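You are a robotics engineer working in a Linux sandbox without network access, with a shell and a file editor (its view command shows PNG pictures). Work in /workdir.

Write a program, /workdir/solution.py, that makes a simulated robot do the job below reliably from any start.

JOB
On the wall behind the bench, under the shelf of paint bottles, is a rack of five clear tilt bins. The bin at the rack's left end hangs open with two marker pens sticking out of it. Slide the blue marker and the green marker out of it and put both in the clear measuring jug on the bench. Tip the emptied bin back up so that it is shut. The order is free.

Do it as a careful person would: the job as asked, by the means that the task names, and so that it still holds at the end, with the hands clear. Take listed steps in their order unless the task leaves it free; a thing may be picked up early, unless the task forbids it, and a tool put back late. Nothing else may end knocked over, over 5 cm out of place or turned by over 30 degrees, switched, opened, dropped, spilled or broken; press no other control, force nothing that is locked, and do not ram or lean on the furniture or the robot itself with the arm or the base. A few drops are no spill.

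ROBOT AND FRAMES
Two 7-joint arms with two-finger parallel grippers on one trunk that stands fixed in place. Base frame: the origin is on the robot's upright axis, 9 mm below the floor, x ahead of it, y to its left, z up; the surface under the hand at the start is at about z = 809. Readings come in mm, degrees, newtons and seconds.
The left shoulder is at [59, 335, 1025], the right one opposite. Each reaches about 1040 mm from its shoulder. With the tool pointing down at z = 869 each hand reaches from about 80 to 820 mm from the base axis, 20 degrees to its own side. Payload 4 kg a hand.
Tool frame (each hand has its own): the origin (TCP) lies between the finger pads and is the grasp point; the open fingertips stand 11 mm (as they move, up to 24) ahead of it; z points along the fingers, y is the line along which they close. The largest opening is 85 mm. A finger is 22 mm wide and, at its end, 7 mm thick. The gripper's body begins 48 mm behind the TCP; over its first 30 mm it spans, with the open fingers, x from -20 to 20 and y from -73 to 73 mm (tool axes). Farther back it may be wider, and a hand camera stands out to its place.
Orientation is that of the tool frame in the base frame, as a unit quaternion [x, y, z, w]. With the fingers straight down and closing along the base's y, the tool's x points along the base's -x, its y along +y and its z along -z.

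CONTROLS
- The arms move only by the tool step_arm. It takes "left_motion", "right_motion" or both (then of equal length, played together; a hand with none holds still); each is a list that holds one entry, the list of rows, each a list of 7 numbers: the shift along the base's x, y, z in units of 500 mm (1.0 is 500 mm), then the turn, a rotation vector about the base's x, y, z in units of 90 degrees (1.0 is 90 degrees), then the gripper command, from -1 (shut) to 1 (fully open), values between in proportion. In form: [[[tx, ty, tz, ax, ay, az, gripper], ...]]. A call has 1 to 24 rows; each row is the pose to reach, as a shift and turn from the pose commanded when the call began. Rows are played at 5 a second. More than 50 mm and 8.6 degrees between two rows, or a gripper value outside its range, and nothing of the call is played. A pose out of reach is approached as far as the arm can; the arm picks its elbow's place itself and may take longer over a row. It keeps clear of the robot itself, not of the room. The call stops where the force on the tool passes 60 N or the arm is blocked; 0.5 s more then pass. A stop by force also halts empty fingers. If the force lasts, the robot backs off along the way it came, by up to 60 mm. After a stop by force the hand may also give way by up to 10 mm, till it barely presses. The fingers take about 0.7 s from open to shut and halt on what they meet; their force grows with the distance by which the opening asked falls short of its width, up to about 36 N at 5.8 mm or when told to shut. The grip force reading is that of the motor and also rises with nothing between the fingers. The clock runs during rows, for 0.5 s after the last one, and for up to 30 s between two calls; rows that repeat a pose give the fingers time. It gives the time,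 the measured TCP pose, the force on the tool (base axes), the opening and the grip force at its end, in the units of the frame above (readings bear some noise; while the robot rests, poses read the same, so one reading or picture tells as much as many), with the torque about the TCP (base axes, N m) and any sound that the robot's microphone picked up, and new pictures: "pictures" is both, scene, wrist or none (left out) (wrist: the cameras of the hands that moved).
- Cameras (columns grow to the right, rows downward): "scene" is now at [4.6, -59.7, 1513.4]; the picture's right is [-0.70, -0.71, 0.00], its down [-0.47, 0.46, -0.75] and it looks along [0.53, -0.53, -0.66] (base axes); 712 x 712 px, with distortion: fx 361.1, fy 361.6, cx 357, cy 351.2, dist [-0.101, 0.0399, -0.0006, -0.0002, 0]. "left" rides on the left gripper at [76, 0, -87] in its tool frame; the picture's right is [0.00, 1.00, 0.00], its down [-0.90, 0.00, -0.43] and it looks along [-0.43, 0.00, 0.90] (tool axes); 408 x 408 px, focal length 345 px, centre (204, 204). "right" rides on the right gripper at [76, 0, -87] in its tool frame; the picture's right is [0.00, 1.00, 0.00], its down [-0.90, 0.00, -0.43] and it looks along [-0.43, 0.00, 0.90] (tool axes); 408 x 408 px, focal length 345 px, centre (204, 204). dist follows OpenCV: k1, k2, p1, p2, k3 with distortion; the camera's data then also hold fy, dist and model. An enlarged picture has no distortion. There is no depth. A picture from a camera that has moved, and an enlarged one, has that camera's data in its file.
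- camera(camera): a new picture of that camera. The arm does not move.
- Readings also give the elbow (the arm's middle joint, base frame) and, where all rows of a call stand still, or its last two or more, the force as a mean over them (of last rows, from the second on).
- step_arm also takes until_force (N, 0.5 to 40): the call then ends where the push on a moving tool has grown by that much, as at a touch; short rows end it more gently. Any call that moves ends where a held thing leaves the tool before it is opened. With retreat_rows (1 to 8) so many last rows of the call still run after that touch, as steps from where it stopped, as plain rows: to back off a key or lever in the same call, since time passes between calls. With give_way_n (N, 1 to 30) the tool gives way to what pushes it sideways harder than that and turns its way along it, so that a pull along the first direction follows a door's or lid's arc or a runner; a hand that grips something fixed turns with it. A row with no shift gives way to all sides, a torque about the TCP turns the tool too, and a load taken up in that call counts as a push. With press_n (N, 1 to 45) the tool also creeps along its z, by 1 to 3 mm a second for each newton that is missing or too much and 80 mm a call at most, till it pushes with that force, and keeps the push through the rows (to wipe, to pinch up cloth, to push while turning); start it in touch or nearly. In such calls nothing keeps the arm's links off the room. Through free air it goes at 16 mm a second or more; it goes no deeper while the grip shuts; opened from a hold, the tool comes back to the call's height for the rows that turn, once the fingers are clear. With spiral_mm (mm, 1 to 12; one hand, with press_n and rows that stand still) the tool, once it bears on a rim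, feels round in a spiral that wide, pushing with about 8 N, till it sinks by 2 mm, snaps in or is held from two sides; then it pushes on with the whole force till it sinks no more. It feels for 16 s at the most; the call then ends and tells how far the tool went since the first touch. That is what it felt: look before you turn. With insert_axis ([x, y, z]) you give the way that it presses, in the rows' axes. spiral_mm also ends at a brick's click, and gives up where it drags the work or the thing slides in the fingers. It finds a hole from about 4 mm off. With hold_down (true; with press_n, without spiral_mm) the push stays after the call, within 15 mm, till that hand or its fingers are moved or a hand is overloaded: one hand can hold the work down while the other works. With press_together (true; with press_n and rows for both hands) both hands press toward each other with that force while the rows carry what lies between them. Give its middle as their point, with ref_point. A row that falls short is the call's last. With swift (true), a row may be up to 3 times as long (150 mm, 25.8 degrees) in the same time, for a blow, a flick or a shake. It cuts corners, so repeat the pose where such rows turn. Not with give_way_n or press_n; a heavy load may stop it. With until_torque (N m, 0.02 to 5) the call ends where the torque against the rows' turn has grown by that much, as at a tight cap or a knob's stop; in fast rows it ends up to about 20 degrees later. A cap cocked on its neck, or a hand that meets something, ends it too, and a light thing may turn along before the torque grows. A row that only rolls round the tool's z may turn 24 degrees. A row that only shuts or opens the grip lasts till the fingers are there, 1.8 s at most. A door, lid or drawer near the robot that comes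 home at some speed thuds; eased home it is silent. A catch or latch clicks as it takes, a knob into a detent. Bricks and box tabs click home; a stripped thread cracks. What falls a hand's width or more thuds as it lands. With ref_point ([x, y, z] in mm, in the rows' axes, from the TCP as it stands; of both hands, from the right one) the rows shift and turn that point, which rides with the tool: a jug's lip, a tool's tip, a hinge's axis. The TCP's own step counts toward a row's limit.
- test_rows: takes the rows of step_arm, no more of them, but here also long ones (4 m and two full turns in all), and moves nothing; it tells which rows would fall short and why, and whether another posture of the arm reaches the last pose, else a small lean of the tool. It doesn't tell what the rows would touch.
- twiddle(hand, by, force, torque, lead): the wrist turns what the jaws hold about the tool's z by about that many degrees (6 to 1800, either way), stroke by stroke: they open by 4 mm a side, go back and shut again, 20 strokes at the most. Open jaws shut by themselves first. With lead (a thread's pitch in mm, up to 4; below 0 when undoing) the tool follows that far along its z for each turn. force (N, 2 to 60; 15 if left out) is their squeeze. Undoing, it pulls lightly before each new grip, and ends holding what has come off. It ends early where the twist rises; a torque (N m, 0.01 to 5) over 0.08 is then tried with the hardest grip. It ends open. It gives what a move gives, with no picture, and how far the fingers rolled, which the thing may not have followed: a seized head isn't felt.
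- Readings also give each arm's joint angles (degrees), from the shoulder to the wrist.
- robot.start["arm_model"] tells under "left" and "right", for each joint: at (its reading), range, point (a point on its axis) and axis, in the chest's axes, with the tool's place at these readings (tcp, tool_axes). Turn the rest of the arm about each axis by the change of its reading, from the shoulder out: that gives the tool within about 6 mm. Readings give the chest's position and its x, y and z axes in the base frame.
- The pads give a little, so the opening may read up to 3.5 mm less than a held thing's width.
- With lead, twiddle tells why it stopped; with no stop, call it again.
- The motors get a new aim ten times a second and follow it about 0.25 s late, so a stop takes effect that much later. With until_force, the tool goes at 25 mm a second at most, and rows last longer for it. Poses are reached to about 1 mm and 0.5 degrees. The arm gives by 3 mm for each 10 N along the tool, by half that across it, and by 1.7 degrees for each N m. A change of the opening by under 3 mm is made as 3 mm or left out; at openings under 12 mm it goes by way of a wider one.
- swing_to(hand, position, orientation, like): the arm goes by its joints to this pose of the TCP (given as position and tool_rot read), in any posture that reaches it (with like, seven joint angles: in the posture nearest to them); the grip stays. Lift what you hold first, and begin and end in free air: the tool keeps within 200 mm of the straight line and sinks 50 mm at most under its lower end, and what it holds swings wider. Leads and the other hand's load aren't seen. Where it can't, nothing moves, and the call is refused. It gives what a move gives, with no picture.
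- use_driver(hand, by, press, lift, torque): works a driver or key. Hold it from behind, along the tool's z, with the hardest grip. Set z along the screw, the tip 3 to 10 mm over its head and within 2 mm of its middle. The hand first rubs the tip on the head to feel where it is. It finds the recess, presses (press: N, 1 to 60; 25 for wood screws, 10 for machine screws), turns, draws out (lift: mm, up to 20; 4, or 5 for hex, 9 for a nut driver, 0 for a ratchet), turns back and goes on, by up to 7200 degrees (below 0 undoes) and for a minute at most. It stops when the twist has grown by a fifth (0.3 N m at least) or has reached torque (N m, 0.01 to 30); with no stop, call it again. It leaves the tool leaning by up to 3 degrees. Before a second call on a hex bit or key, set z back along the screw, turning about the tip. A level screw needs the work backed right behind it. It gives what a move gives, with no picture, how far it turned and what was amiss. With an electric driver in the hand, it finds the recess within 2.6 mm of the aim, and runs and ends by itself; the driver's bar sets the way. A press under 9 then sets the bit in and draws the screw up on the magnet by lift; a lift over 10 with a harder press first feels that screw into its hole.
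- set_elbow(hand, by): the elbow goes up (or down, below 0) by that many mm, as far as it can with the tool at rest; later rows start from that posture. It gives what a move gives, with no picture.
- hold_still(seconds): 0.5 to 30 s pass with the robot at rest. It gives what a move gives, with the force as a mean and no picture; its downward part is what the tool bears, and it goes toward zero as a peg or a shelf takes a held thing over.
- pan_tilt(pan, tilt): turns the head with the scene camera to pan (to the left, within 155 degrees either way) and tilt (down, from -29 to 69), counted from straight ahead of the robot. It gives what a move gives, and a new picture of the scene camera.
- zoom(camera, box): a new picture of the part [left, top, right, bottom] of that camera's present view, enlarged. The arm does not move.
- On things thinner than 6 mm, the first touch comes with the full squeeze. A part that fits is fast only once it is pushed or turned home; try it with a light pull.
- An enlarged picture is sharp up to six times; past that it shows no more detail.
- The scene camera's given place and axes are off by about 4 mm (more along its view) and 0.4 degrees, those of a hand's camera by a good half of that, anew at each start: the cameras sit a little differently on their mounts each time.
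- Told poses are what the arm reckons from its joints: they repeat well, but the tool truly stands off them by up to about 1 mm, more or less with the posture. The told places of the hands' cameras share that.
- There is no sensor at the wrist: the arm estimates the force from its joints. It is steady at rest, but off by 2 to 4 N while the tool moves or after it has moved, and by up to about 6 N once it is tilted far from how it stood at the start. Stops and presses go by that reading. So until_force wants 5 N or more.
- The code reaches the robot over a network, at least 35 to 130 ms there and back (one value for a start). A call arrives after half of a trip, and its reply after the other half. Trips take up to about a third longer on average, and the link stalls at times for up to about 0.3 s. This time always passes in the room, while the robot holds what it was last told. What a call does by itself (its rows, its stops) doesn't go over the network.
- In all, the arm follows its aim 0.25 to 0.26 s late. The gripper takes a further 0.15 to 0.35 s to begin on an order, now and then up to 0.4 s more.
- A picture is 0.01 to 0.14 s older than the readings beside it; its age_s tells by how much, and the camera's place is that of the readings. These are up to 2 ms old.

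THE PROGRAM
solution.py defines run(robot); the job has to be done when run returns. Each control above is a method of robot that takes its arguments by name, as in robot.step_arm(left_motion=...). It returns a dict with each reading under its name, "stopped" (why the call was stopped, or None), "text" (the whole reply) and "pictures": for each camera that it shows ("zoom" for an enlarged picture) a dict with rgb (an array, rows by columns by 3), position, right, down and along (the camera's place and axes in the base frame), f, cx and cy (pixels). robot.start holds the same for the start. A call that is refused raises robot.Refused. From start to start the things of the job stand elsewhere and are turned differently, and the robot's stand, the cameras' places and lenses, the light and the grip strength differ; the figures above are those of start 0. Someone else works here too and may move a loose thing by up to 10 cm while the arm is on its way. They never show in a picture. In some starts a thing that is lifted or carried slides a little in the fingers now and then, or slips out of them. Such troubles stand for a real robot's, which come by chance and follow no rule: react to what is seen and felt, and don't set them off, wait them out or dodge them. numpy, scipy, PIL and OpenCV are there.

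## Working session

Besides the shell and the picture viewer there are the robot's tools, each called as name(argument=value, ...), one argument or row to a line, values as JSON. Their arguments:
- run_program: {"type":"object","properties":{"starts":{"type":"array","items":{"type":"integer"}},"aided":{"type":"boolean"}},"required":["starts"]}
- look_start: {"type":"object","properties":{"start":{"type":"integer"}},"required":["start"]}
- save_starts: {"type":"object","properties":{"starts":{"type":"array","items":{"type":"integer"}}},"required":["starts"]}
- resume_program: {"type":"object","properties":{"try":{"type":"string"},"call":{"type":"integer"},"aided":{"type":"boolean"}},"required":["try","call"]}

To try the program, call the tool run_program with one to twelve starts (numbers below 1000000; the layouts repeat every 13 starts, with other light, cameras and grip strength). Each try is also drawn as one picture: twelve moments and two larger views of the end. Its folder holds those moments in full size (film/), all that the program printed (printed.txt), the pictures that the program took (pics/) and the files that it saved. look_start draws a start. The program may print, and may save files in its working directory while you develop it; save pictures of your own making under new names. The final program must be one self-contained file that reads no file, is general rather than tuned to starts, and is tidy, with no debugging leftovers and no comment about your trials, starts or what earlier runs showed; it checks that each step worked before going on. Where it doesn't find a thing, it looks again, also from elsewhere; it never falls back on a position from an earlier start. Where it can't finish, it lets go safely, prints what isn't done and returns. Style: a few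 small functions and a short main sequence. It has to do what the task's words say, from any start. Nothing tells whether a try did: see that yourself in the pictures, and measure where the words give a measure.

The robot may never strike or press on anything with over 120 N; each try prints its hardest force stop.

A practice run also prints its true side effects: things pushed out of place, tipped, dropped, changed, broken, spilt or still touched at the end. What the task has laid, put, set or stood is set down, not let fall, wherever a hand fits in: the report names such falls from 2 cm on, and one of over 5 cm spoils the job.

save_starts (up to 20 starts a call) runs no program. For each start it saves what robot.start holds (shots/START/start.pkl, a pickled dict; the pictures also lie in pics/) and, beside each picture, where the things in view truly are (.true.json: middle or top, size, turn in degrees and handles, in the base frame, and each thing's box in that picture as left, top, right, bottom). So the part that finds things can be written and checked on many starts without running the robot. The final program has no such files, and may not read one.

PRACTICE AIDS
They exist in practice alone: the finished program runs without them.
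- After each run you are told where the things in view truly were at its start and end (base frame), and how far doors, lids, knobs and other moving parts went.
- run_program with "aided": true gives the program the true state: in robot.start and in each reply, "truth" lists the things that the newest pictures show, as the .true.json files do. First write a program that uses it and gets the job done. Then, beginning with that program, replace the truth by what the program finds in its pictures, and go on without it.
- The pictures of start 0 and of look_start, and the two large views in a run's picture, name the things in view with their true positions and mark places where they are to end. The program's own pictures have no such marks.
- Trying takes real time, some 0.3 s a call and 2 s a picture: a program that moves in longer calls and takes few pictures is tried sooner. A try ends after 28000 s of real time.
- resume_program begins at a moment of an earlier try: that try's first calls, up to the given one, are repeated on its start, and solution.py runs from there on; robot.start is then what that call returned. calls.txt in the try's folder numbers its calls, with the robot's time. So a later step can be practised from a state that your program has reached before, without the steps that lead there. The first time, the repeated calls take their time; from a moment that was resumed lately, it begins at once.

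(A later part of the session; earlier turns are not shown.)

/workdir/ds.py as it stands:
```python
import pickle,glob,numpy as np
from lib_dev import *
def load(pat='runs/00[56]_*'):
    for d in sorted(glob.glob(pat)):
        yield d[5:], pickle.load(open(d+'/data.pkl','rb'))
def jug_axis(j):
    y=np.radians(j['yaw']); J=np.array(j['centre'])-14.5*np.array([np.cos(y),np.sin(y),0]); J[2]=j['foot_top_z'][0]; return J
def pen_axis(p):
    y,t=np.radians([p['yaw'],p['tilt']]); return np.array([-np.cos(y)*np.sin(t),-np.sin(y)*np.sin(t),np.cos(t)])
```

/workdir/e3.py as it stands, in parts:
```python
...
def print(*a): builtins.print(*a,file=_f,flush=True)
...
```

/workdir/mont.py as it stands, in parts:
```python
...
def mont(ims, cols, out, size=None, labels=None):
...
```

View /workdir/tmp/m_a.png

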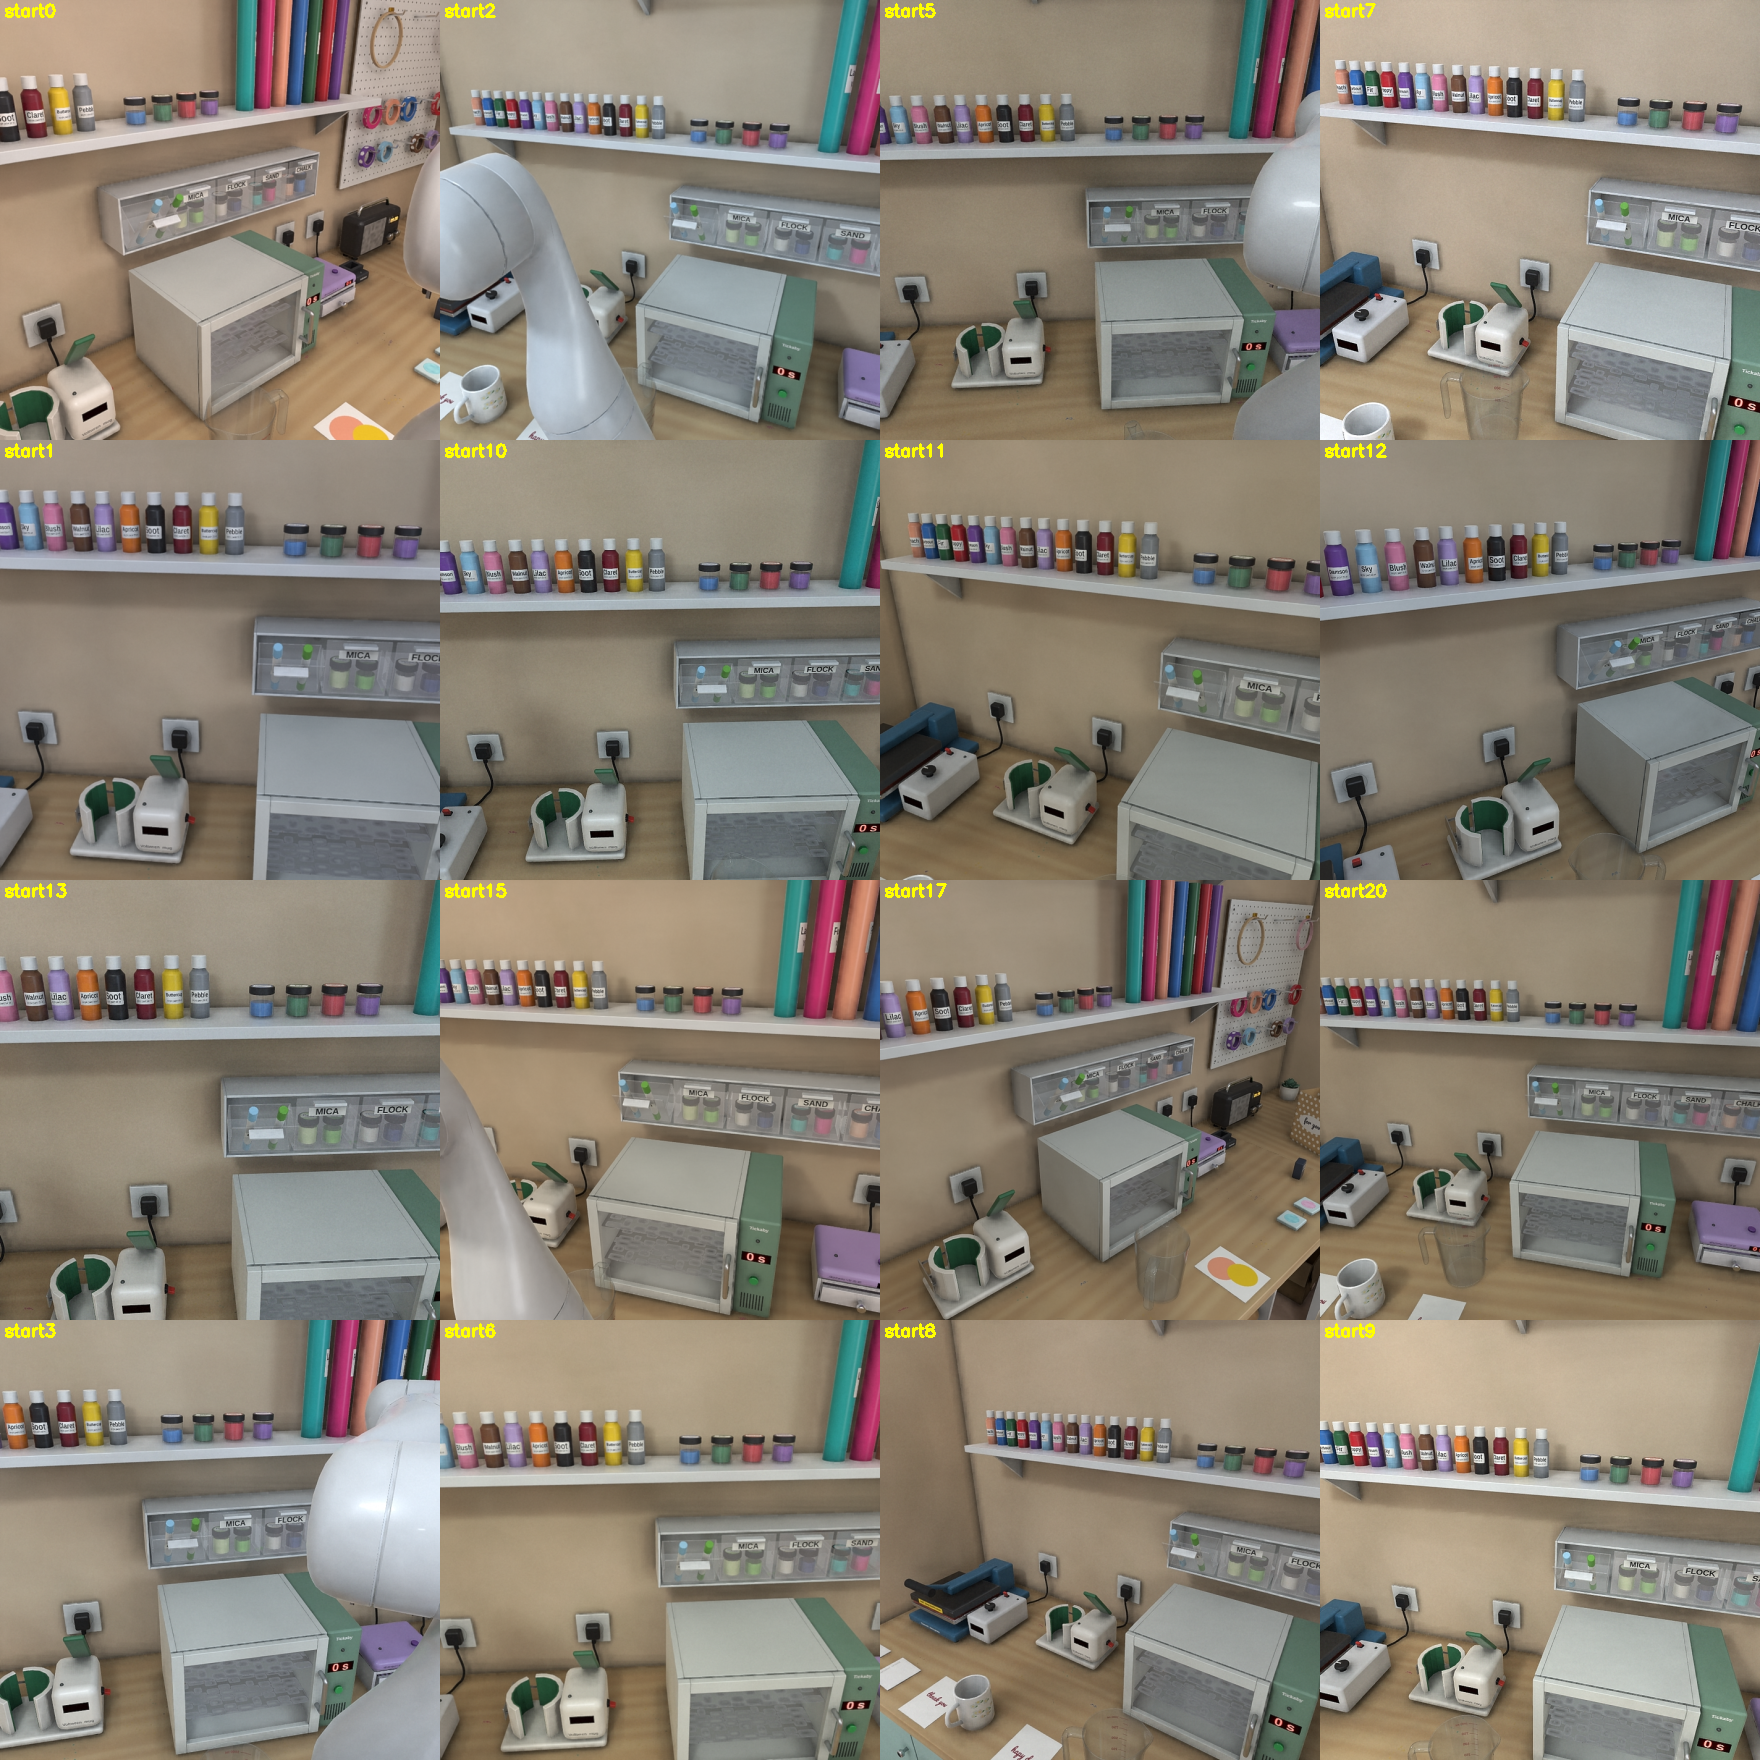

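View /workdir/tmp/m.png

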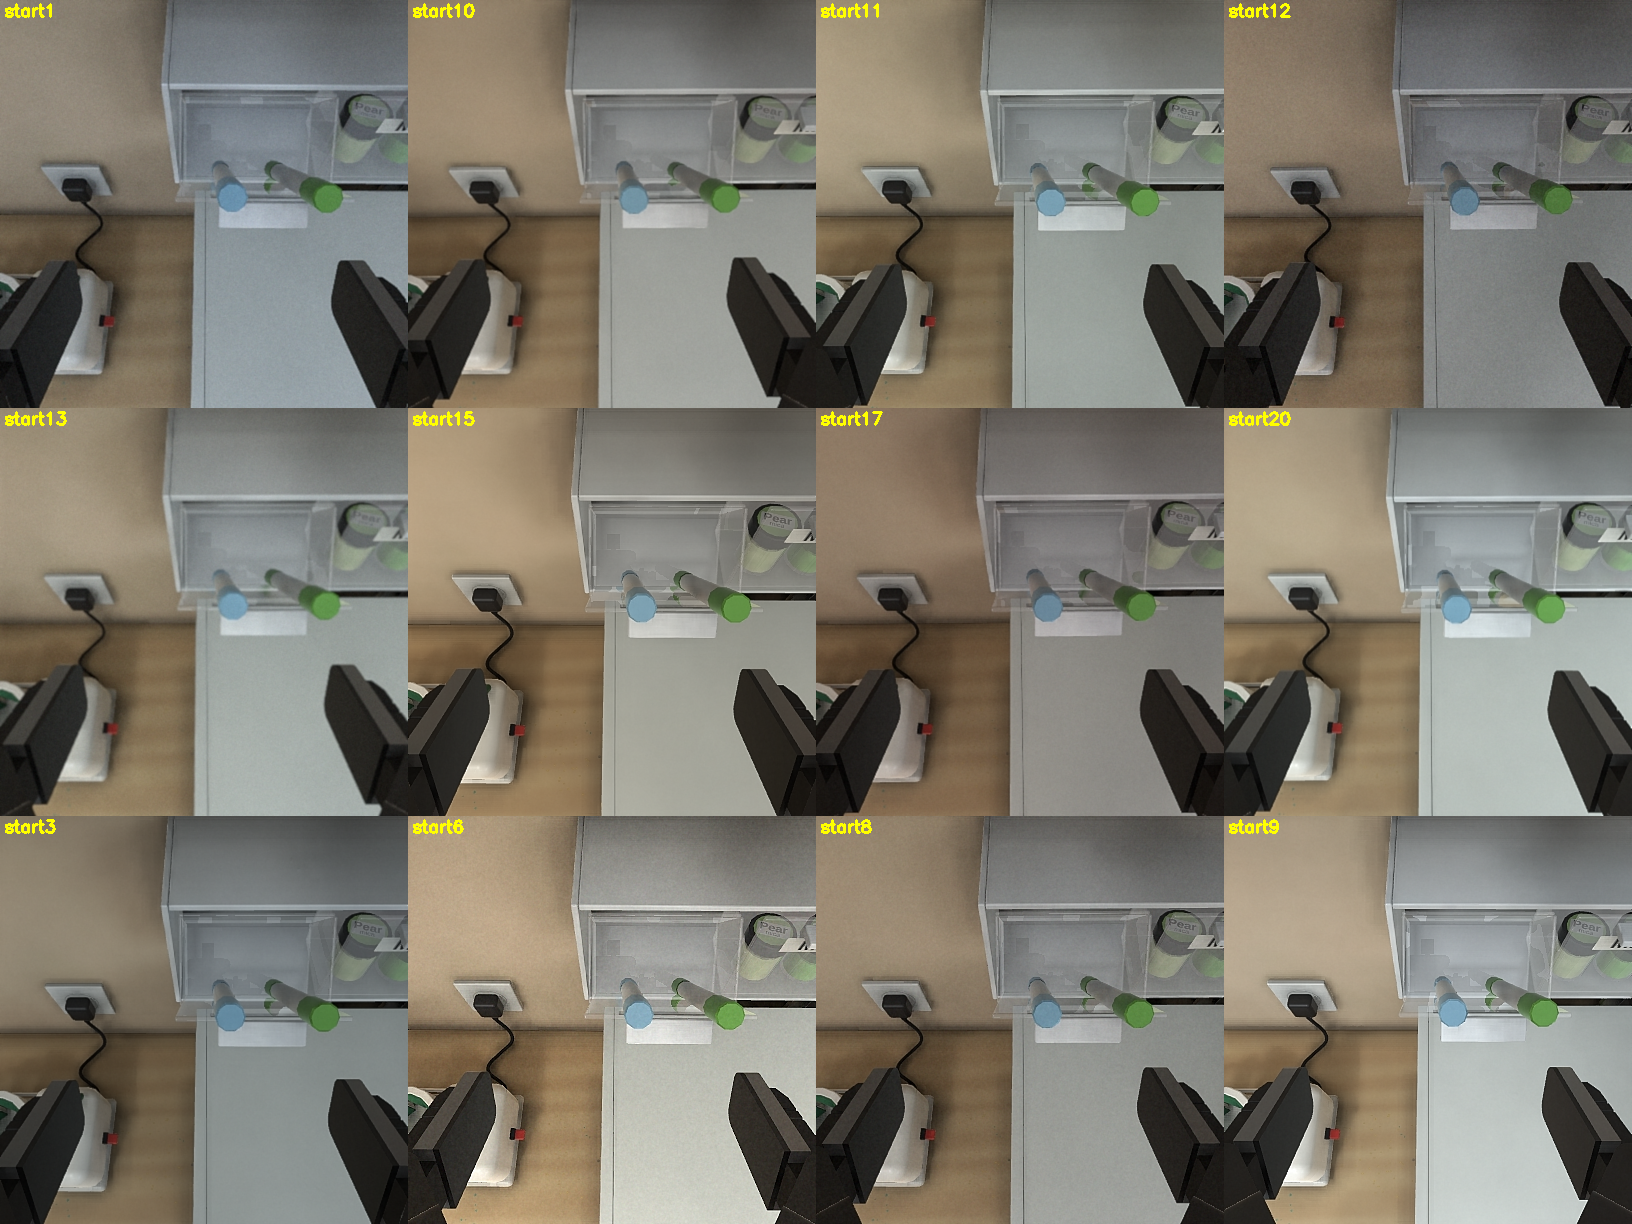

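```bash
cd /workdir && cat > vis.py <<'E'
import numpy as np, cv2, itertools
from scipy import ndimage
UP=np.array([0,0,1.])
CAP_TINT={'blue':0.25+0.13j,'green':0.40-0.66j}
def unit(v): return v/np.linalg.norm(v)
def project(pic,P):
    P=np.asarray(P)-pic['position']; z=np.maximum(P@pic['along'],1)
    return pic['cx']-.5+pic['f']*(P@pic['right'])/z+1j*(pic['cy']-.5+pic['f']*(P@pic['down'])/z)
def tint(pic):
    r,g,b=np.log(cv2.GaussianBlur(pic['rgb'].astype(np.float32),(0,0),1.2)+8).transpose(2,0,1)
    t=(g-r)+1j*(b-g)
    for w in (0.2,0.12,0.08):
        grey=t[abs(t)<w]
        if grey.size: t-=np.median(grey.real)+1j*np.median(grey.imag)
    return t
def blobs(pic,colour,least=0.5):
    q=tint(pic)/CAP_TINT[colour]
    mask=(q.real>least)&(q.real<2)&(abs(np.angle(q))<0.45)
    mask=cv2.morphologyEx(mask.astype(np.uint8),cv2.MORPH_OPEN,np.ones((3,3)))
    n,lab,st,cen=cv2.connectedComponentsWithStats(mask)
    out=[]
    for i in range(1,n):
        if st[i,4]<20: continue
        u,v=cen[i]+.5
        ray=np.array(pic['along'])+(u-pic['cx'])/pic['f']*np.array(pic['right'])+(v-pic['cy'])/pic['f']*np.array(pic['down'])
        out.append((ray,np.sqrt(st[i,4])/pic['f'],q[lab==i].mean(),(u,v)))
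    return out
E
cat > t2.py <<'E'
from ds import *; from mont import *; from vis import *
np.set_printoptions(precision=1,suppress=True)
def frame(D):
    b=[t for t in D[1]['truth'] if t['name']=='first confetti bin'][0]; piv=np.array(b['pivot']); ax=unit(np.array(b['axis'])); n=np.array([-ax[1],ax[0],0]); a=-n*.6157+UP*.788
    return piv,ax,n,a
if __name__=='__main__':
  for name,D in load():
    piv,ax,n,a=frame(D)
    for tag in('scenez2','scenez6'):
        pic=[d for d in D if d['tag']==tag][0]['pics']['zoom']; o=np.array(pic['position'])
        c={}
        for col in CAP_TINT:
            c[col]=[(o+r*(1215-o[2])/r[2],s*(1215-o[2])/r[2],q) for r,s,q,_ in blobs(pic,col) if r[2]<-.1]
        prs=[(b,g) for b in c['blue'] for g in c['green'] if 25<np.linalg.norm(b[0]-g[0])<90]
        T=piv-40.3*n+64.5*UP+60*a
        for b,g in prs:
            m=(b[0]+g[0])/2-T; d=g[0]-b[0]
            print(name[4:],tag,len(c['blue']),len(c['green']),'err',np.array([m@ax,m@n,m[2]]),'yaw %.1f sp %.0f size %.0f %.0f'%(np.degrees(np.arctan2(d@n,d@ax)),np.linalg.norm(d),b[1],g[1]),'q %.2f/%.2f %.2f/%.2f'%(abs(b[2]),np.angle(b[2]),abs(g[2]),np.angle(g[2])))
        if not prs: print(name,tag,'NONE')
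E
python3 t2.py
```

```text
start0 scenez2 6 1 err [13.6 23.7 -9.8] yaw -1.5 sp 51 size 21 20 q 0.87/0.01 0.90/-0.00
start0 scenez6 2 1 err [13.1 23.7 -9.8] yaw -1.2 sp 51 size 21 21 q 0.88/0.03 0.98/-0.04
005_start2 scenez2 NONE
start2 scenez6 1 1 err [-9.9 23.6 -6.8] yaw -0.2 sp 52 size 20 20 q 0.89/-0.00 0.97/-0.04
start5 scenez2 115 1 err [ 43.  -16.8  -2.8] yaw 122.7 sp 54 size 125 18 q 0.66/0.36 0.85/0.23
start5 scenez6 97 1 err [ 31.5 -18.6  -2.8] yaw 97.9 sp 46 size 124 19 q 0.70/0.37 0.92/0.23
start5 scenez6 97 1 err [-10.8  22.4  -2.8] yaw -25.0 sp 86 size 5 19 q 0.63/0.38 0.92/0.23
start5 scenez6 97 1 err [49.1 14.9 -2.8] yaw -152.7 sp 47 size 8 19 q 0.66/0.42 0.92/0.23
start5 scenez6 97 1 err [23.5 15.9 -2.8] yaw -67.4 sp 25 size 3 19 q 0.63/0.43 0.92/0.23
start5 scenez6 97 1 err [-9.2  9.5 -2.8] yaw -8.1 sp 76 size 4 19 q 0.64/0.41 0.92/0.23
start5 scenez6 97 1 err [-10.9   2.7  -2.8] yaw 2.2 sp 79 size 4 19 q 0.63/0.42 0.92/0.23
start5 scenez6 97 1 err [41.9 -1.  -2.8] yaw 159.3 sp 29 size 3 19 q 0.65/0.43 0.92/0.23
start5 scenez6 97 1 err [-12.7  -7.1  -2.8] yaw 15.4 sp 85 size 5 19 q 0.63/0.42 0.92/0.23
start5 scenez6 97 1 err [ 45.6 -34.8  -2.8] yaw 113.9 sp 85 size 4 19 q 0.57/0.35 0.92/0.23
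start7 scenez2 122 1 err [-3.3 -9.4  5.2] yaw -24.9 sp 64 size 39 18 q 0.82/0.28 0.87/0.22
start7 scenez2 122 1 err [27.5  7.9  5.2] yaw -93.5 sp 62 size 32 18 q 0.60/0.39 0.87/0.22
start7 scenez2 122 1 err [ 9.1 -5.2  5.2] yaw -46.9 sp 48 size 6 18 q 0.57/0.40 0.87/0.22
start7 scenez6 170 1 err [ -1.1 -24.1   5.2] yaw 0.7 sp 54 size 32 19 q 0.95/0.26 0.92/0.21
start7 scenez6 170 1 err [ 2.6 12.2  5.2] yaw -57.4 sp 85 size 10 19 q 0.66/0.42 0.92/0.21
start7 scenez6 170 1 err [14.7 19.1  5.2] yaw -75.6 sp 89 size 2 19 q 0.73/0.43 0.92/0.21
start7 scenez6 170 1 err [ 7.8 14.9  5.2] yaw -65.2 sp 85 size 2 19 q 0.72/0.43 0.92/0.21
start7 scenez6 170 1 err [10.2 12.5  5.2] yaw -66.9 sp 79 size 3 19 q 0.69/0.41 0.92/0.21
start7 scenez6 170 1 err [25.9  8.4  5.2] yaw -90.4 sp 64 size 21 19 q 0.65/0.41 0.92/0.21
start7 scenez6 170 1 err [4.8 7.2 5.2] yaw -56.0 sp 75 size 2 19 q 0.58/0.41 0.92/0.21
start7 scenez6 170 1 err [-8.5  0.3  5.2] yaw -35.1 sp 84 size 4 19 q 0.56/0.38 0.92/0.21
start7 scenez6 170 1 err [10.7  5.5  5.2] yaw -62.9 sp 66 size 2 19 q 0.59/0.43 0.92/0.21
start7 scenez6 170 1 err [13.   2.1  5.2] yaw -64.0 sp 57 size 3 19 q 0.60/0.42 0.92/0.21
start7 scenez6 170 1 err [15.2  4.3  5.2] yaw -69.7 sp 60 size 3 19 q 0.60/0.42 0.92/0.21
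start7 scenez6 170 1 err [ 6.8 -0.4  5.2] yaw -51.0 sp 60 size 3 19 q 0.58/0.42 0.92/0.21
start7 scenez6 170 1 err [13.9 -5.4  5.2] yaw -57.4 sp 43 size 4 19 q 0.60/0.42 0.92/0.21
start7 scenez6 170 1 err [48.5 12.1  5.2] yaw -122.5 sp 85 size 2 19 q 0.64/0.43 0.92/0.21
start7 scenez6 170 1 err [ 7.9 -7.8  5.2] yaw -42.0 sp 48 size 2 19 q 0.62/0.43 0.92/0.21
start7 scenez6 170 1 err [27.1 -2.8  5.2] yaw -93.9 sp 42 size 4 19 q 0.63/0.43 0.92/0.21
start7 scenez6 170 1 err [43.2  5.8  5.2] yaw -120.7 sp 69 size 3 19 q 0.57/0.41 0.92/0.21
start7 scenez6 170 1 err [45.9  2.3  5.2] yaw -127.9 sp 66 size 4 19 q 0.56/0.41 0.92/0.21
start7 scenez6 170 1 err [29.7  0.6  5.2] yaw -99.5 sp 49 size 2 19 q 0.62/0.43 0.92/0.21
start7 scenez6 170 1 err [35.4 -3.5  5.2] yaw -115.7 sp 45 size 6 19 q 0.60/0.42 0.92/0.21
start7 scenez6 170 1 err [39.7 -3.6  5.2] yaw -124.8 sp 49 size 5 19 q 0.59/0.42 0.92/0.21
start7 scenez6 170 1 err [44.1 -1.3  5.2] yaw -129.3 sp 58 size 2 19 q 0.58/0.41 0.92/0.21
start7 scenez6 170 1 err [  6.3 -15.5   5.2] yaw -23.0 sp 42 size 2 19 q 0.55/0.41 0.92/0.21
start7 scenez6 170 1 err [31.4 -6.8  5.2] yaw -108.7 sp 36 size 2 19 q 0.61/0.43 0.92/0.21
start7 scenez6 170 1 err [63.5 -1.4  5.2] yaw -149.4 sp 88 size 3 19 q 0.68/0.43 0.92/0.21
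start7 scenez6 170 1 err [ 12.6 -20.6   5.2] yaw -13.4 sp 27 size 2 19 q 0.59/0.43 0.92/0.21
start7 scenez6 170 1 err [64.4 -8.7  5.2] yaw -158.8 sp 83 size 3 19 q 0.74/0.43 0.92/0.21
start7 scenez6 170 1 err [ 62.3 -13.2   5.2] yaw -164.0 sp 76 size 5 19 q 0.68/0.43 0.92/0.21
start7 scenez6 170 1 err [ 43.  -38.    5.2] yaw 140.7 sp 45 size 15 19 q 0.66/0.43 0.92/0.21
start7 scenez6 170 1 err [ 60.2 -11.4   5.2] yaw -160.3 sp 73 size 2 19 q 0.62/0.44 0.92/0.21
start7 scenez6 170 1 err [ 39.6 -22.7   5.2] yaw -175.6 sp 28 size 4 19 q 0.59/0.43 0.92/0.21
start7 scenez6 170 1 err [ 43.8 -17.8   5.2] yaw -161.7 sp 38 size 2 19 q 0.57/0.43 0.92/0.21
start7 scenez6 170 1 err [ 28.7 -45.    5.2] yaw 98.1 sp 43 size 10 19 q 0.61/0.35 0.92/0.21
start7 scenez6 170 1 err [ 48.8 -19.7   5.2] yaw -170.1 sp 47 size 2 19 q 0.60/0.43 0.92/0.21
start7 scenez6 170 1 err [ 58.4 -14.7   5.2] yaw -164.6 sp 68 size 2 19 q 0.62/0.43 0.92/0.21
start7 scenez6 170 1 err [ 14.6 -33.6   5.2] yaw 41.7 sp 30 size 3 19 q 0.60/0.43 0.92/0.21
start7 scenez6 170 1 err [ 67.4 -14.8   5.2] yaw -167.9 sp 85 size 2 19 q 0.66/0.44 0.92/0.21
start7 scenez6 170 1 err [ 52.1 -53.    5.2] yaw 132.2 sp 79 size 13 19 q 0.69/0.41 0.92/0.21
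start7 scenez6 170 1 err [ 23.  -38.5   5.2] yaw 79.7 sp 30 size 4 19 q 0.66/0.43 0.92/0.21
start7 scenez6 170 1 err [ 35.8 -42.9   5.2] yaw 117.9 sp 43 size 7 19 q 0.66/0.42 0.92/0.21
start7 scenez6 170 1 err [  1.7 -50.5   5.2] yaw 48.2 sp 72 size 2 19 q 0.60/0.43 0.92/0.21
start7 scenez6 170 1 err [ 69.7 -26.7   5.2] yaw 176.2 sp 88 size 2 19 q 0.58/0.40 0.92/0.21
start7 scenez6 170 1 err [ 18.  -48.9   5.2] yaw 73.0 sp 53 size 2 19 q 0.70/0.43 0.92/0.21
start7 scenez6 170 1 err [ 22.  -47.2   5.2] yaw 81.2 sp 48 size 3 19 q 0.69/0.44 0.92/0.21
start7 scenez6 170 1 err [ 47.9 -37.4   5.2] yaw 148.6 sp 52 size 2 19 q 0.66/0.43 0.92/0.21
start7 scenez6 170 1 err [ 16.6 -51.    5.2] yaw 71.6 sp 57 size 2 19 q 0.66/0.43 0.92/0.21
start7 scenez6 170 1 err [ 48.8 -40.5   5.2] yaw 144.1 sp 57 size 2 19 q 0.65/0.44 0.92/0.21
start7 scenez6 170 1 err [ 39.  -48.7   5.2] yaw 118.1 sp 57 size 4 19 q 0.69/0.43 0.92/0.21
start7 scenez6 170 1 err [ 35.9 -53.4   5.2] yaw 109.0 sp 63 size 2 19 q 0.58/0.40 0.92/0.21
start7 scenez6 170 1 err [ 22.1 -58.1   5.2] yaw 84.2 sp 69 size 2 19 q 0.71/0.43 0.92/0.21
start7 scenez6 170 1 err [ 26.5 -57.9   5.2] yaw 91.4 sp 68 size 2 19 q 0.70/0.44 0.92/0.21
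start7 scenez6 170 1 err [ 34.3 -55.1   5.2] yaw 105.4 sp 65 size 2 19 q 0.58/0.42 0.92/0.21
start7 scenez6 170 1 err [ 30.5 -57.3   5.2] yaw 98.2 sp 68 size 2 19 q 0.67/0.43 0.92/0.21
start7 scenez6 170 1 err [ 32.2 -58.1   5.2] yaw 100.8 sp 70 size 3 19 q 0.69/0.43 0.92/0.21
start7 scenez6 170 1 err [ 50.4 -51.4   5.2] yaw 131.9 sp 74 size 3 19 q 0.67/0.44 0.92/0.21
start7 scenez6 170 1 err [ 54.5 -50.1   5.2] yaw 137.6 sp 78 size 3 19 q 0.67/0.43 0.92/0.21
start7 scenez6 170 1 err [ 62.8 -45.3   5.2] yaw 149.9 sp 86 size 2 19 q 0.51/-0.02 0.92/0.21
start7 scenez6 170 1 err [ 29.7 -62.3   5.2] yaw 95.9 sp 78 size 5 19 q 0.74/0.43 0.92/0.21
start7 scenez6 170 1 err [ 34.9 -59.6   5.2] yaw 104.5 sp 74 size 3 19 q 0.60/0.40 0.92/0.21
start7 scenez6 170 1 err [ 40.1 -57.1   5.2] yaw 113.5 sp 73 size 2 19 q 0.64/0.43 0.92/0.21
start7 scenez6 170 1 err [ 25.5 -63.    5.2] yaw 89.8 sp 78 size 2 19 q 0.73/0.44 0.92/0.21
start7 scenez6 170 1 err [ 38.4 -61.3   5.2] yaw 108.7 sp 79 size 5 19 q 0.61/0.41 0.92/0.21
start7 scenez6 170 1 err [ 41.9 -57.9   5.2] yaw 115.4 sp 76 size 2 19 q 0.65/0.43 0.92/0.21
start7 scenez6 170 1 err [ 33.1 -61.7   5.2] yaw 101.1 sp 77 size 2 19 q 0.73/0.44 0.92/0.21
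start7 scenez6 170 1 err [ 57.6 -52.2   5.2] yaw 138.3 sp 86 size 2 19 q 0.69/0.44 0.92/0.21
start7 scenez6 170 1 err [ 44.3 -60.5   5.2] yaw 117.0 sp 82 size 2 19 q 0.64/0.43 0.92/0.21
start7 scenez6 170 1 err [ 32.7 -66.1   5.2] yaw 99.5 sp 86 size 3 19 q 0.74/0.44 0.92/0.21
start1 scenez2 80 1 err [35.5  7.9 -4.8] yaw 109.2 sp 54 size 128 19 q 0.67/0.37 0.88/0.23
start1 scenez2 80 1 err [42.4 -3.7 -4.8] yaw 113.0 sp 80 size 5 19 q 0.56/0.34 0.88/0.23
start1 scenez6 2 2 err [ 0.4 32.6 -4.8] yaw -1.3 sp 52 size 20 20 q 0.92/0.01 0.97/-0.02
start1 scenez6 2 2 err [ -12.2 -111.6   -4.8] yaw 3.2 sp 40 size 8 2 q 0.62/0.07 0.51/0.04
start10 scenez2 101 1 err [33.7 11.2 -2.8] yaw 113.0 sp 33 size 128 18 q 0.66/0.36 0.86/0.24
start10 scenez2 101 1 err [  5.8 -11.4  -2.8] yaw 60.2 sp 87 size 8 18 q 0.70/0.44 0.86/0.24
start10 scenez6 1 1 err [ 1.  24.4 -2.8] yaw 1.5 sp 52 size 19 20 q 0.90/0.03 0.95/-0.02
start11 scenez2 20 1 err [-0.4 20.1 -4.8] yaw 0.7 sp 51 size 24 19 q 1.07/0.15 0.88/0.14
start11 scenez6 2 1 err [-0.4 19.8 -4.8] yaw -0.3 sp 51 size 20 20 q 0.91/0.01 0.98/-0.03
start12 scenez2 77 1 err [16.6 11.7 -1.8] yaw -26.5 sp 50 size 80 20 q 0.69/0.37 0.87/0.23
start12 scenez2 77 1 err [ 48.7 -10.4  -1.8] yaw 131.6 sp 29 size 7 20 q 0.51/0.07 0.87/0.23
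start12 scenez6 1 1 err [12.8 -0.1 -1.8] yaw -0.3 sp 51 size 21 21 q 0.92/0.02 0.99/-0.03
start13 scenez2 95 1 err [32.3  1.5 -5.8] yaw 91.3 sp 28 size 133 18 q 0.66/0.36 0.87/0.23
start13 scenez2 95 1 err [ 39.2 -13.3  -5.8] yaw 104.1 sp 59 size 6 18 q 0.58/0.36 0.87/0.23
start13 scenez2 95 1 err [ 55.  -13.1  -5.8] yaw 128.9 sp 73 size 8 18 q 0.55/0.22 0.87/0.23
start13 scenez6 2 1 err [ 6.  14.5 -5.8] yaw 0.2 sp 51 size 20 20 q 0.89/0.02 0.96/-0.03
start15 scenez2 5 4 err [-9.8 19.6 -4.8] yaw 2.1 sp 50 size 20 19 q 0.84/0.00 0.91/-0.03
start15 scenez6 1 1 err [-9.2 18.  -4.8] yaw 1.8 sp 51 size 20 20 q 0.93/0.06 0.98/-0.04
start17 scenez2 40 1 err [24.8 24.   6.2] yaw -76.0 sp 37 size 78 18 q 0.71/0.36 0.85/0.22
start17 scenez6 1 1 err [4.1 5.8 6.2] yaw 0.6 sp 50 size 20 20 q 0.89/0.05 0.97/-0.03
006_start20 scenez2 NONE
start20 scenez6 2 2 err [-4.4 22.5 -1.8] yaw -0.2 sp 51 size 20 20 q 0.90/0.03 0.97/-0.03
start3 scenez2 3 2 err [-7.5 -6.9  5.2] yaw -1.4 sp 49 size 19 19 q 0.83/-0.02 0.87/-0.02
start3 scenez6 37 1 err [ 17.2 -29.1   5.2] yaw 91.1 sp 39 size 127 19 q 0.71/0.38 0.91/0.22
start3 scenez6 37 1 err [43.8 11.5  5.2] yaw -142.1 sp 68 size 2 19 q 0.75/0.44 0.91/0.22
start3 scenez6 37 1 err [38.2  9.8  5.2] yaw -137.9 sp 57 size 3 19 q 0.71/0.44 0.91/0.22
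start3 scenez6 37 1 err [40.7  0.7  5.2] yaw -156.8 sp 52 size 6 19 q 0.72/0.44 0.91/0.22
start3 scenez6 37 1 err [37.3 -3.6  5.2] yaw -163.8 sp 43 size 4 19 q 0.71/0.44 0.91/0.22
start3 scenez6 37 1 err [-22.4   1.1   5.2] yaw -15.1 sp 81 size 5 19 q 0.69/0.44 0.91/0.22
start3 scenez6 37 1 err [-16.9   2.6   5.2] yaw -19.7 sp 72 size 2 19 q 0.69/0.44 0.91/0.22
start3 scenez6 37 1 err [-19.3  -0.7   5.2] yaw -13.7 sp 75 size 4 19 q 0.70/0.43 0.91/0.22
start3 scenez6 37 1 err [-13.6  -0.5   5.2] yaw -16.5 sp 63 size 4 19 q 0.71/0.44 0.91/0.22
start3 scenez6 37 1 err [-21.2  -7.2   5.2] yaw -3.5 sp 76 size 3 19 q 0.69/0.43 0.91/0.22
start3 scenez6 37 1 err [-24.3 -11.5   5.2] yaw 2.8 sp 82 size 3 19 q 0.69/0.43 0.91/0.22
start3 scenez6 37 1 err [-19.1 -12.3   5.2] yaw 4.4 sp 72 size 3 19 q 0.69/0.43 0.91/0.22
start3 scenez6 37 1 err [-15.4 -14.    5.2] yaw 7.9 sp 65 size 2 19 q 0.71/0.44 0.91/0.22
start3 scenez6 37 1 err [-16.7 -21.7   5.2] yaw 20.0 sp 71 size 5 19 q 0.70/0.44 0.91/0.22
start3 scenez6 37 1 err [-22.5 -18.4   5.2] yaw 12.8 sp 81 size 3 19 q 0.69/0.44 0.91/0.22
start3 scenez6 37 1 err [-20.  -30.8   5.2] yaw 30.1 sp 85 size 4 19 q 0.73/0.44 0.91/0.22
start3 scenez6 37 1 err [-17.5 -32.    5.2] yaw 33.2 sp 82 size 3 19 q 0.74/0.44 0.91/0.22
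start3 scenez6 37 1 err [-11.  -38.    5.2] yaw 45.6 sp 80 size 3 19 q 0.63/0.44 0.91/0.22
start6 scenez2 5 2 err [ 3.8 -5.8 -6.8] yaw -0.4 sp 51 size 19 18 q 0.83/0.04 0.88/-0.02
start6 scenez6 2 1 err [ 3.3 -7.3 -6.8] yaw -0.4 sp 50 size 19 19 q 0.88/0.03 0.96/-0.03
start8 scenez2 79 1 err [-8.7 19.3 -5.8] yaw -21.7 sp 51 size 42 19 q 0.90/0.31 0.85/0.24
start8 scenez2 79 1 err [15.9 45.  -5.8] yaw -91.6 sp 70 size 15 19 q 0.70/0.44 0.85/0.24
start8 scenez2 79 1 err [36.5 37.2 -5.8] yaw -128.3 sp 70 size 26 19 q 0.67/0.42 0.85/0.24
start8 scenez2 79 1 err [40.4  9.  -5.8] yaw 178.1 sp 51 size 6 19 q 0.66/0.42 0.85/0.24
start8 scenez6 2 1 err [-9.8  8.3 -5.8] yaw 0.3 sp 51 size 20 20 q 0.91/0.03 0.97/-0.03
start9 scenez2 58 1 err [56.1 -0.6  4.2] yaw 168.4 sp 71 size 11 18 q 0.51/0.11 0.84/0.24
start9 scenez6 1 1 err [-4.1  6.   4.2] yaw -1.2 sp 51 size 19 19 q 0.86/0.02 0.93/-0.03
```

```bash
cd /workdir && python3 - <<'E'
import re
s=open('vis.py').read()
a=s.index("    for w in (0.2"); b=s.index("def blobs")
s=s[:a]+'''    pale=ndimage.uniform_filter(t,9)[::4,::4]
    pale=pale[abs(pale)<0.3]
    coolest=pale[np.argsort(pale.real+pale.imag)][int(.85*pale.size):int(.97*pale.size)]
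    return t-coolest.mean() if coolest.size else t
'''+s[b:]
open('vis.py','w').write(s)
E
sed -i 's/for b,g in prs:/for b,g in prs[:3]:/' t2.py; python3 t2.py
```

```text
start0 scenez2 6 1 err [13.9 24.  -9.8] yaw -2.2 sp 50 size 20 20 q 0.80/-0.00 0.90/-0.05
start0 scenez6 2 1 err [13.2 23.7 -9.8] yaw -1.3 sp 51 size 21 21 q 0.85/-0.02 0.99/-0.05
start2 scenez2 7 3 err [-1575.9  1041.6    -6.8] yaw 19.8 sp 86 size 23 19 q 1.94/0.37 0.57/0.33
start2 scenez2 7 3 err [-10.6  25.   -6.8] yaw -0.0 sp 51 size 19 19 q 0.77/0.00 0.87/-0.05
start2 scenez6 1 1 err [-9.9 23.6 -6.8] yaw -0.2 sp 52 size 20 20 q 0.85/-0.01 0.98/-0.05
start5 scenez2 4 2 err [ 3.6  6.5 -2.8] yaw -0.7 sp 50 size 19 19 q 0.81/0.00 0.87/-0.05
start5 scenez6 2 1 err [ 3.3  4.  -2.8] yaw 0.0 sp 50 size 19 19 q 0.88/0.01 0.96/-0.04
start7 scenez2 10 4 err [-1312.7   905.5     5.2] yaw 13.8 sp 83 size 21 27 q 1.96/0.38 0.59/0.33
start7 scenez2 10 4 err [-1289.    897.1     5.2] yaw 47.7 sp 50 size 14 27 q 1.22/0.20 0.59/0.33
start7 scenez2 10 4 err [  1.  -22.3   5.2] yaw -1.8 sp 49 size 18 18 q 0.77/0.00 0.89/-0.05
start7 scenez6 2 2 err [  1.2 -23.5   5.2] yaw -0.7 sp 49 size 19 19 q 0.85/-0.01 0.97/-0.05
start7 scenez6 2 2 err [  39.4 -163.2    5.2] yaw -13.5 sp 42 size 2 4 q 0.54/0.01 0.51/-0.01
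start1 scenez2 5 1 err [ 0.6 34.2 -4.8] yaw -2.0 sp 52 size 20 20 q 0.84/-0.00 0.91/-0.03
start1 scenez6 2 2 err [ 0.4 32.6 -4.8] yaw -1.4 sp 52 size 20 20 q 0.89/-0.02 0.98/-0.04
start1 scenez6 2 2 err [ -12.4 -112.    -4.8] yaw 3.5 sp 40 size 7 3 q 0.60/0.03 0.51/0.01
start10 scenez2 4 2 err [ 1.2 24.9 -2.8] yaw 1.0 sp 52 size 19 19 q 0.80/0.02 0.88/-0.03
start10 scenez6 1 1 err [ 1.  24.4 -2.8] yaw 1.4 sp 52 size 19 20 q 0.86/0.02 0.95/-0.04
start11 scenez2 8 4 err [-0.5 20.4 -4.8] yaw 0.0 sp 51 size 19 19 q 0.81/0.02 0.91/-0.04
start11 scenez6 2 1 err [-0.4 19.9 -4.8] yaw -0.4 sp 51 size 20 20 q 0.87/0.02 0.98/-0.05
start12 scenez2 6 1 err [13.4  0.1 -1.8] yaw -0.5 sp 51 size 20 20 q 0.83/0.01 0.91/-0.03
start12 scenez6 1 1 err [12.9 -0.1 -1.8] yaw -0.4 sp 51 size 21 21 q 0.86/0.01 0.99/-0.05
start13 scenez2 2 1 err [ 6.4 15.5 -5.8] yaw 0.7 sp 51 size 19 19 q 0.82/-0.02 0.91/-0.03
start13 scenez6 2 1 err [ 6.  14.5 -5.8] yaw 0.2 sp 51 size 19 20 q 0.86/-0.04 0.98/-0.04
start15 scenez2 4 3 err [-9.7 19.4 -4.8] yaw 1.8 sp 51 size 19 19 q 0.76/0.12 0.89/-0.08
start15 scenez6 1 1 err [-9.2 17.9 -4.8] yaw 1.9 sp 51 size 20 20 q 0.90/0.01 0.99/-0.05
start17 scenez2 7 1 err [4.7 6.  6.2] yaw -0.5 sp 49 size 20 19 q 0.80/0.02 0.87/-0.03
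start17 scenez6 1 1 err [4.2 5.9 6.2] yaw 0.8 sp 50 size 20 20 q 0.84/-0.03 0.99/-0.05
start20 scenez2 7 4 err [-5.  24.8 -1.8] yaw -0.5 sp 51 size 19 19 q 0.76/0.07 0.85/-0.05
start20 scenez6 2 2 err [-4.4 22.4 -1.8] yaw -0.0 sp 51 size 20 20 q 0.88/-0.02 0.98/-0.04
start3 scenez2 2 2 err [-7.4 -7.   5.2] yaw -1.3 sp 49 size 18 19 q 0.80/-0.06 0.88/-0.04
start3 scenez6 2 1 err [-7.8 -9.   5.2] yaw -1.4 sp 49 size 19 19 q 0.87/-0.04 0.97/-0.05
start6 scenez2 4 2 err [ 3.8 -5.4 -6.8] yaw -1.3 sp 51 size 18 18 q 0.78/0.06 0.87/-0.05
start6 scenez6 2 1 err [ 3.3 -7.2 -6.8] yaw -0.4 sp 50 size 19 19 q 0.85/0.01 0.96/-0.04
start8 scenez2 6 2 err [-10.3   9.4  -5.8] yaw 0.6 sp 51 size 19 19 q 0.80/0.14 0.86/-0.06
start8 scenez6 2 1 err [-9.9  8.4 -5.8] yaw 0.3 sp 51 size 20 20 q 0.88/0.00 0.98/-0.04
start9 scenez2 5 3 err [-4.4  7.4  4.2] yaw -1.6 sp 51 size 18 18 q 0.75/0.06 0.85/-0.05
start9 scenez6 1 1 err [-4.   6.   4.2] yaw -1.2 sp 51 size 19 19 q 0.84/-0.00 0.94/-0.04
```

```bash
cd /workdir && cat >> vis.py <<'E'
def triangulate(pics,colour):
    found=[]
    o=[np.array(p['position']) for p in pics]
    for (r0,s0,q0,_),(r1,s1,q1,_) in itertools.product(*(blobs(p,colour) for p in pics)):
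        d=np.linalg.lstsq(np.c_[r0,-r1],o[1]-o[0],rcond=None)[0]
        a,b=o[0]+d[0]*r0,o[1]+d[1]*r1
        if np.linalg.norm(a-b)<6 and min(d)>50:
            found.append(((a+b)/2,s0*d[0],s1*d[1],np.linalg.norm(a-b),q0,q1))
    return found
E
cat > t3.py <<'E'
from t2 import *
for name,D in load('runs/006*'):
    piv,ax,n,a=frame(D); out=np.cross(ax,a)
    ps=[d['pics'][d['side']] for d in D if d['tag']=='pens'][:2]
    for k,col in((-1,'blue'),(1,'green')):
        for P,s0,s1,miss,q0,q1 in triangulate(ps,col):
            if min(s0,s1)<12 or max(s0,s1)>32: continue
            m=P-(piv-40.3*n+64.5*UP+25*k*ax)
            print(name[4:],col,np.array([m@ax,m@a,m@out]),'size %.0f %.0f miss %.1f q %.2f/%.2f'%(s0,s1,miss,abs(q0),np.angle(q0)))
E
python3 t3.py
```

```text
start1 blue [ 2.3 75.9 -2.2] size 14 17 miss 0.8 q 0.88/-0.03
start1 green [ 0.7 76.4 -2.4] size 16 14 miss 0.6 q 0.84/-0.03
start10 blue [-1.3 67.8  1.3] size 14 17 miss 0.4 q 0.83/-0.05
start10 green [-2.  67.5  0.6] size 16 14 miss 1.8 q 0.84/-0.04
start11 blue [ 1.3 66.9  2.7] size 14 17 miss 0.9 q 0.84/0.01
start11 green [ 1.  66.4  2.5] size 17 15 miss 1.1 q 0.84/-0.04
start12 blue [ 6.3 69.6  1.5] size 14 16 miss 0.8 q 0.85/-0.04
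start12 green [ 5.7 68.5  0.7] size 17 14 miss 0.8 q 0.84/-0.04
start13 blue [ 1.9 67.4  0.1] size 14 17 miss 0.4 q 0.85/0.01
start13 green [ 1.1 68.  -0.3] size 17 14 miss 0.9 q 0.83/-0.02
start15 blue [ 1.5 72.8  0.2] size 14 17 miss 0.3 q 0.88/0.03
start15 green [ 0.5 73.2 -0.1] size 17 14 miss 1.2 q 0.85/-0.03
start17 blue [ 1.5 69.6  0.8] size 15 17 miss 0.4 q 0.90/0.01
start17 green [ 0.7 69.6  0.2] size 17 14 miss 1.1 q 0.83/-0.02
start20 blue [ 1.8 67.8  2.3] size 15 17 miss 0.8 q 0.87/-0.03
start20 green [ 1.1 69.1  1.8] size 17 14 miss 0.8 q 0.84/-0.03
start3 blue [ 1.  68.3  1.4] size 15 17 miss 0.3 q 0.91/-0.02
start3 green [ 0.7 70.   1. ] size 17 14 miss 1.3 q 0.85/-0.03
start6 blue [ 2.3 64.8  0.3] size 15 16 miss 1.2 q 0.85/0.02
start6 green [ 1.7 66.2  0.2] size 17 14 miss 0.5 q 0.83/-0.04
start8 blue [ 1.3 63.2  0.9] size 15 16 miss 1.4 q 0.88/-0.03
start8 green [ 0.9 63.8  0.6] size 17 14 miss 0.3 q 0.85/-0.03
start9 blue [-0.7 63.8  1. ] size 14 16 miss 1.7 q 0.85/-0.02
start9 green [-1.7 63.7  0.7] size 16 14 miss 0.1 q 0.83/-0.03
```

```bash
cd /workdir && cat > t4.py <<'E'
from t2 import *
for name,D in load('runs/006*'):
    piv,ax,n,a=frame(D); out=np.cross(ax,a)
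    ps=[d['pics'][d['side']] for d in D if d['tag']=='pens']
    s=''
    for pp in (ps[:2],ps[2:4]):
        for P,s0,s1,miss,q0,q1 in triangulate(pp,'green'):
            if min(s0,s1)<12 or max(s0,s1)>32: continue
            m=P-(piv-40.3*n+64.5*UP+25*ax); s+=str(np.array([m@ax,m@a,m@out]))
    print(name,[p['age_s'] for p in ps],s,ps[0]['f'],ps[0].get('dist'))
E
python3 t4.py
```

```text
006_start1 [0.1, 0.117, 0.097, 0.111] [ 0.7 76.4 -2.4][ 1.8 73.3 -1.5] 345.1 None
006_start10 [0.141, 0.134, 0.14, 0.128] [-2.  67.5  0.6][-1.7 67.6  0.3] 345.1 None
006_start11 [0.085, 0.088, 0.089, 0.088] [ 1.  66.4  2.5][ 0.  70.   0.6] 345.1 None
006_start12 [0.041, 0.039, 0.03, 0.028] [ 5.7 68.5  0.7][ 5.5 69.2  0.7] 345.1 None
006_start13 [0.03, 0.024, 0.053, 0.048] [ 1.1 68.  -0.3][ 1.4 64.6  0.4] 345.1 None
006_start15 [0.018, 0.027, 0.047, 0.015] [ 0.5 73.2 -0.1][ 0.8 72.6 -0.2] 345.1 None
006_start17 [0.012, 0.015, 0.022, 0.016] [ 0.7 69.6  0.2][ 0.7 69.4  0.4] 345.1 None
006_start20 [0.04, 0.023, 0.018, 0.02] [ 1.1 69.1  1.8][ 1.3 68.1  1.9] 345.1 None
006_start3 [0.046, 0.026, 0.048, 0.017] [ 0.7 70.   1. ][ 0.2 70.8  0.9] 345.1 None
006_start6 [0.032, 0.029, 0.025, 0.025] [ 1.7 66.2  0.2][ 1.5 65.8  0.3] 345.1 None
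006_start8 [0.043, 0.029, 0.033, 0.019] [ 0.9 63.8  0.6][ 0.2 62.9  0.3] 345.1 None
006_start9 [0.047, 0.037, 0.045, 0.026] [-1.7 63.7  0.7][-0.9 62.4  0.1] 345.1 None
```

```bash
cd /workdir && cat > m2.py <<'E'
from ds import *; from mont import *
ims=[];lab=[]
for name,D in load('runs/00[56]_start[0-3]'):
    for tag,i in(('open',0),('shut',0),('pulled',0),('placed',1)):
        d=[d for d in D if d['tag']==tag][i]
        ims.append(list(d['pics'].values())[0]['rgb'][...,::-1].copy()); lab.append(name[4:]+tag)
mont(ims,4,'tmp/m.png',408,lab)
E
python3 m2.py
```

```text
(no output)
```

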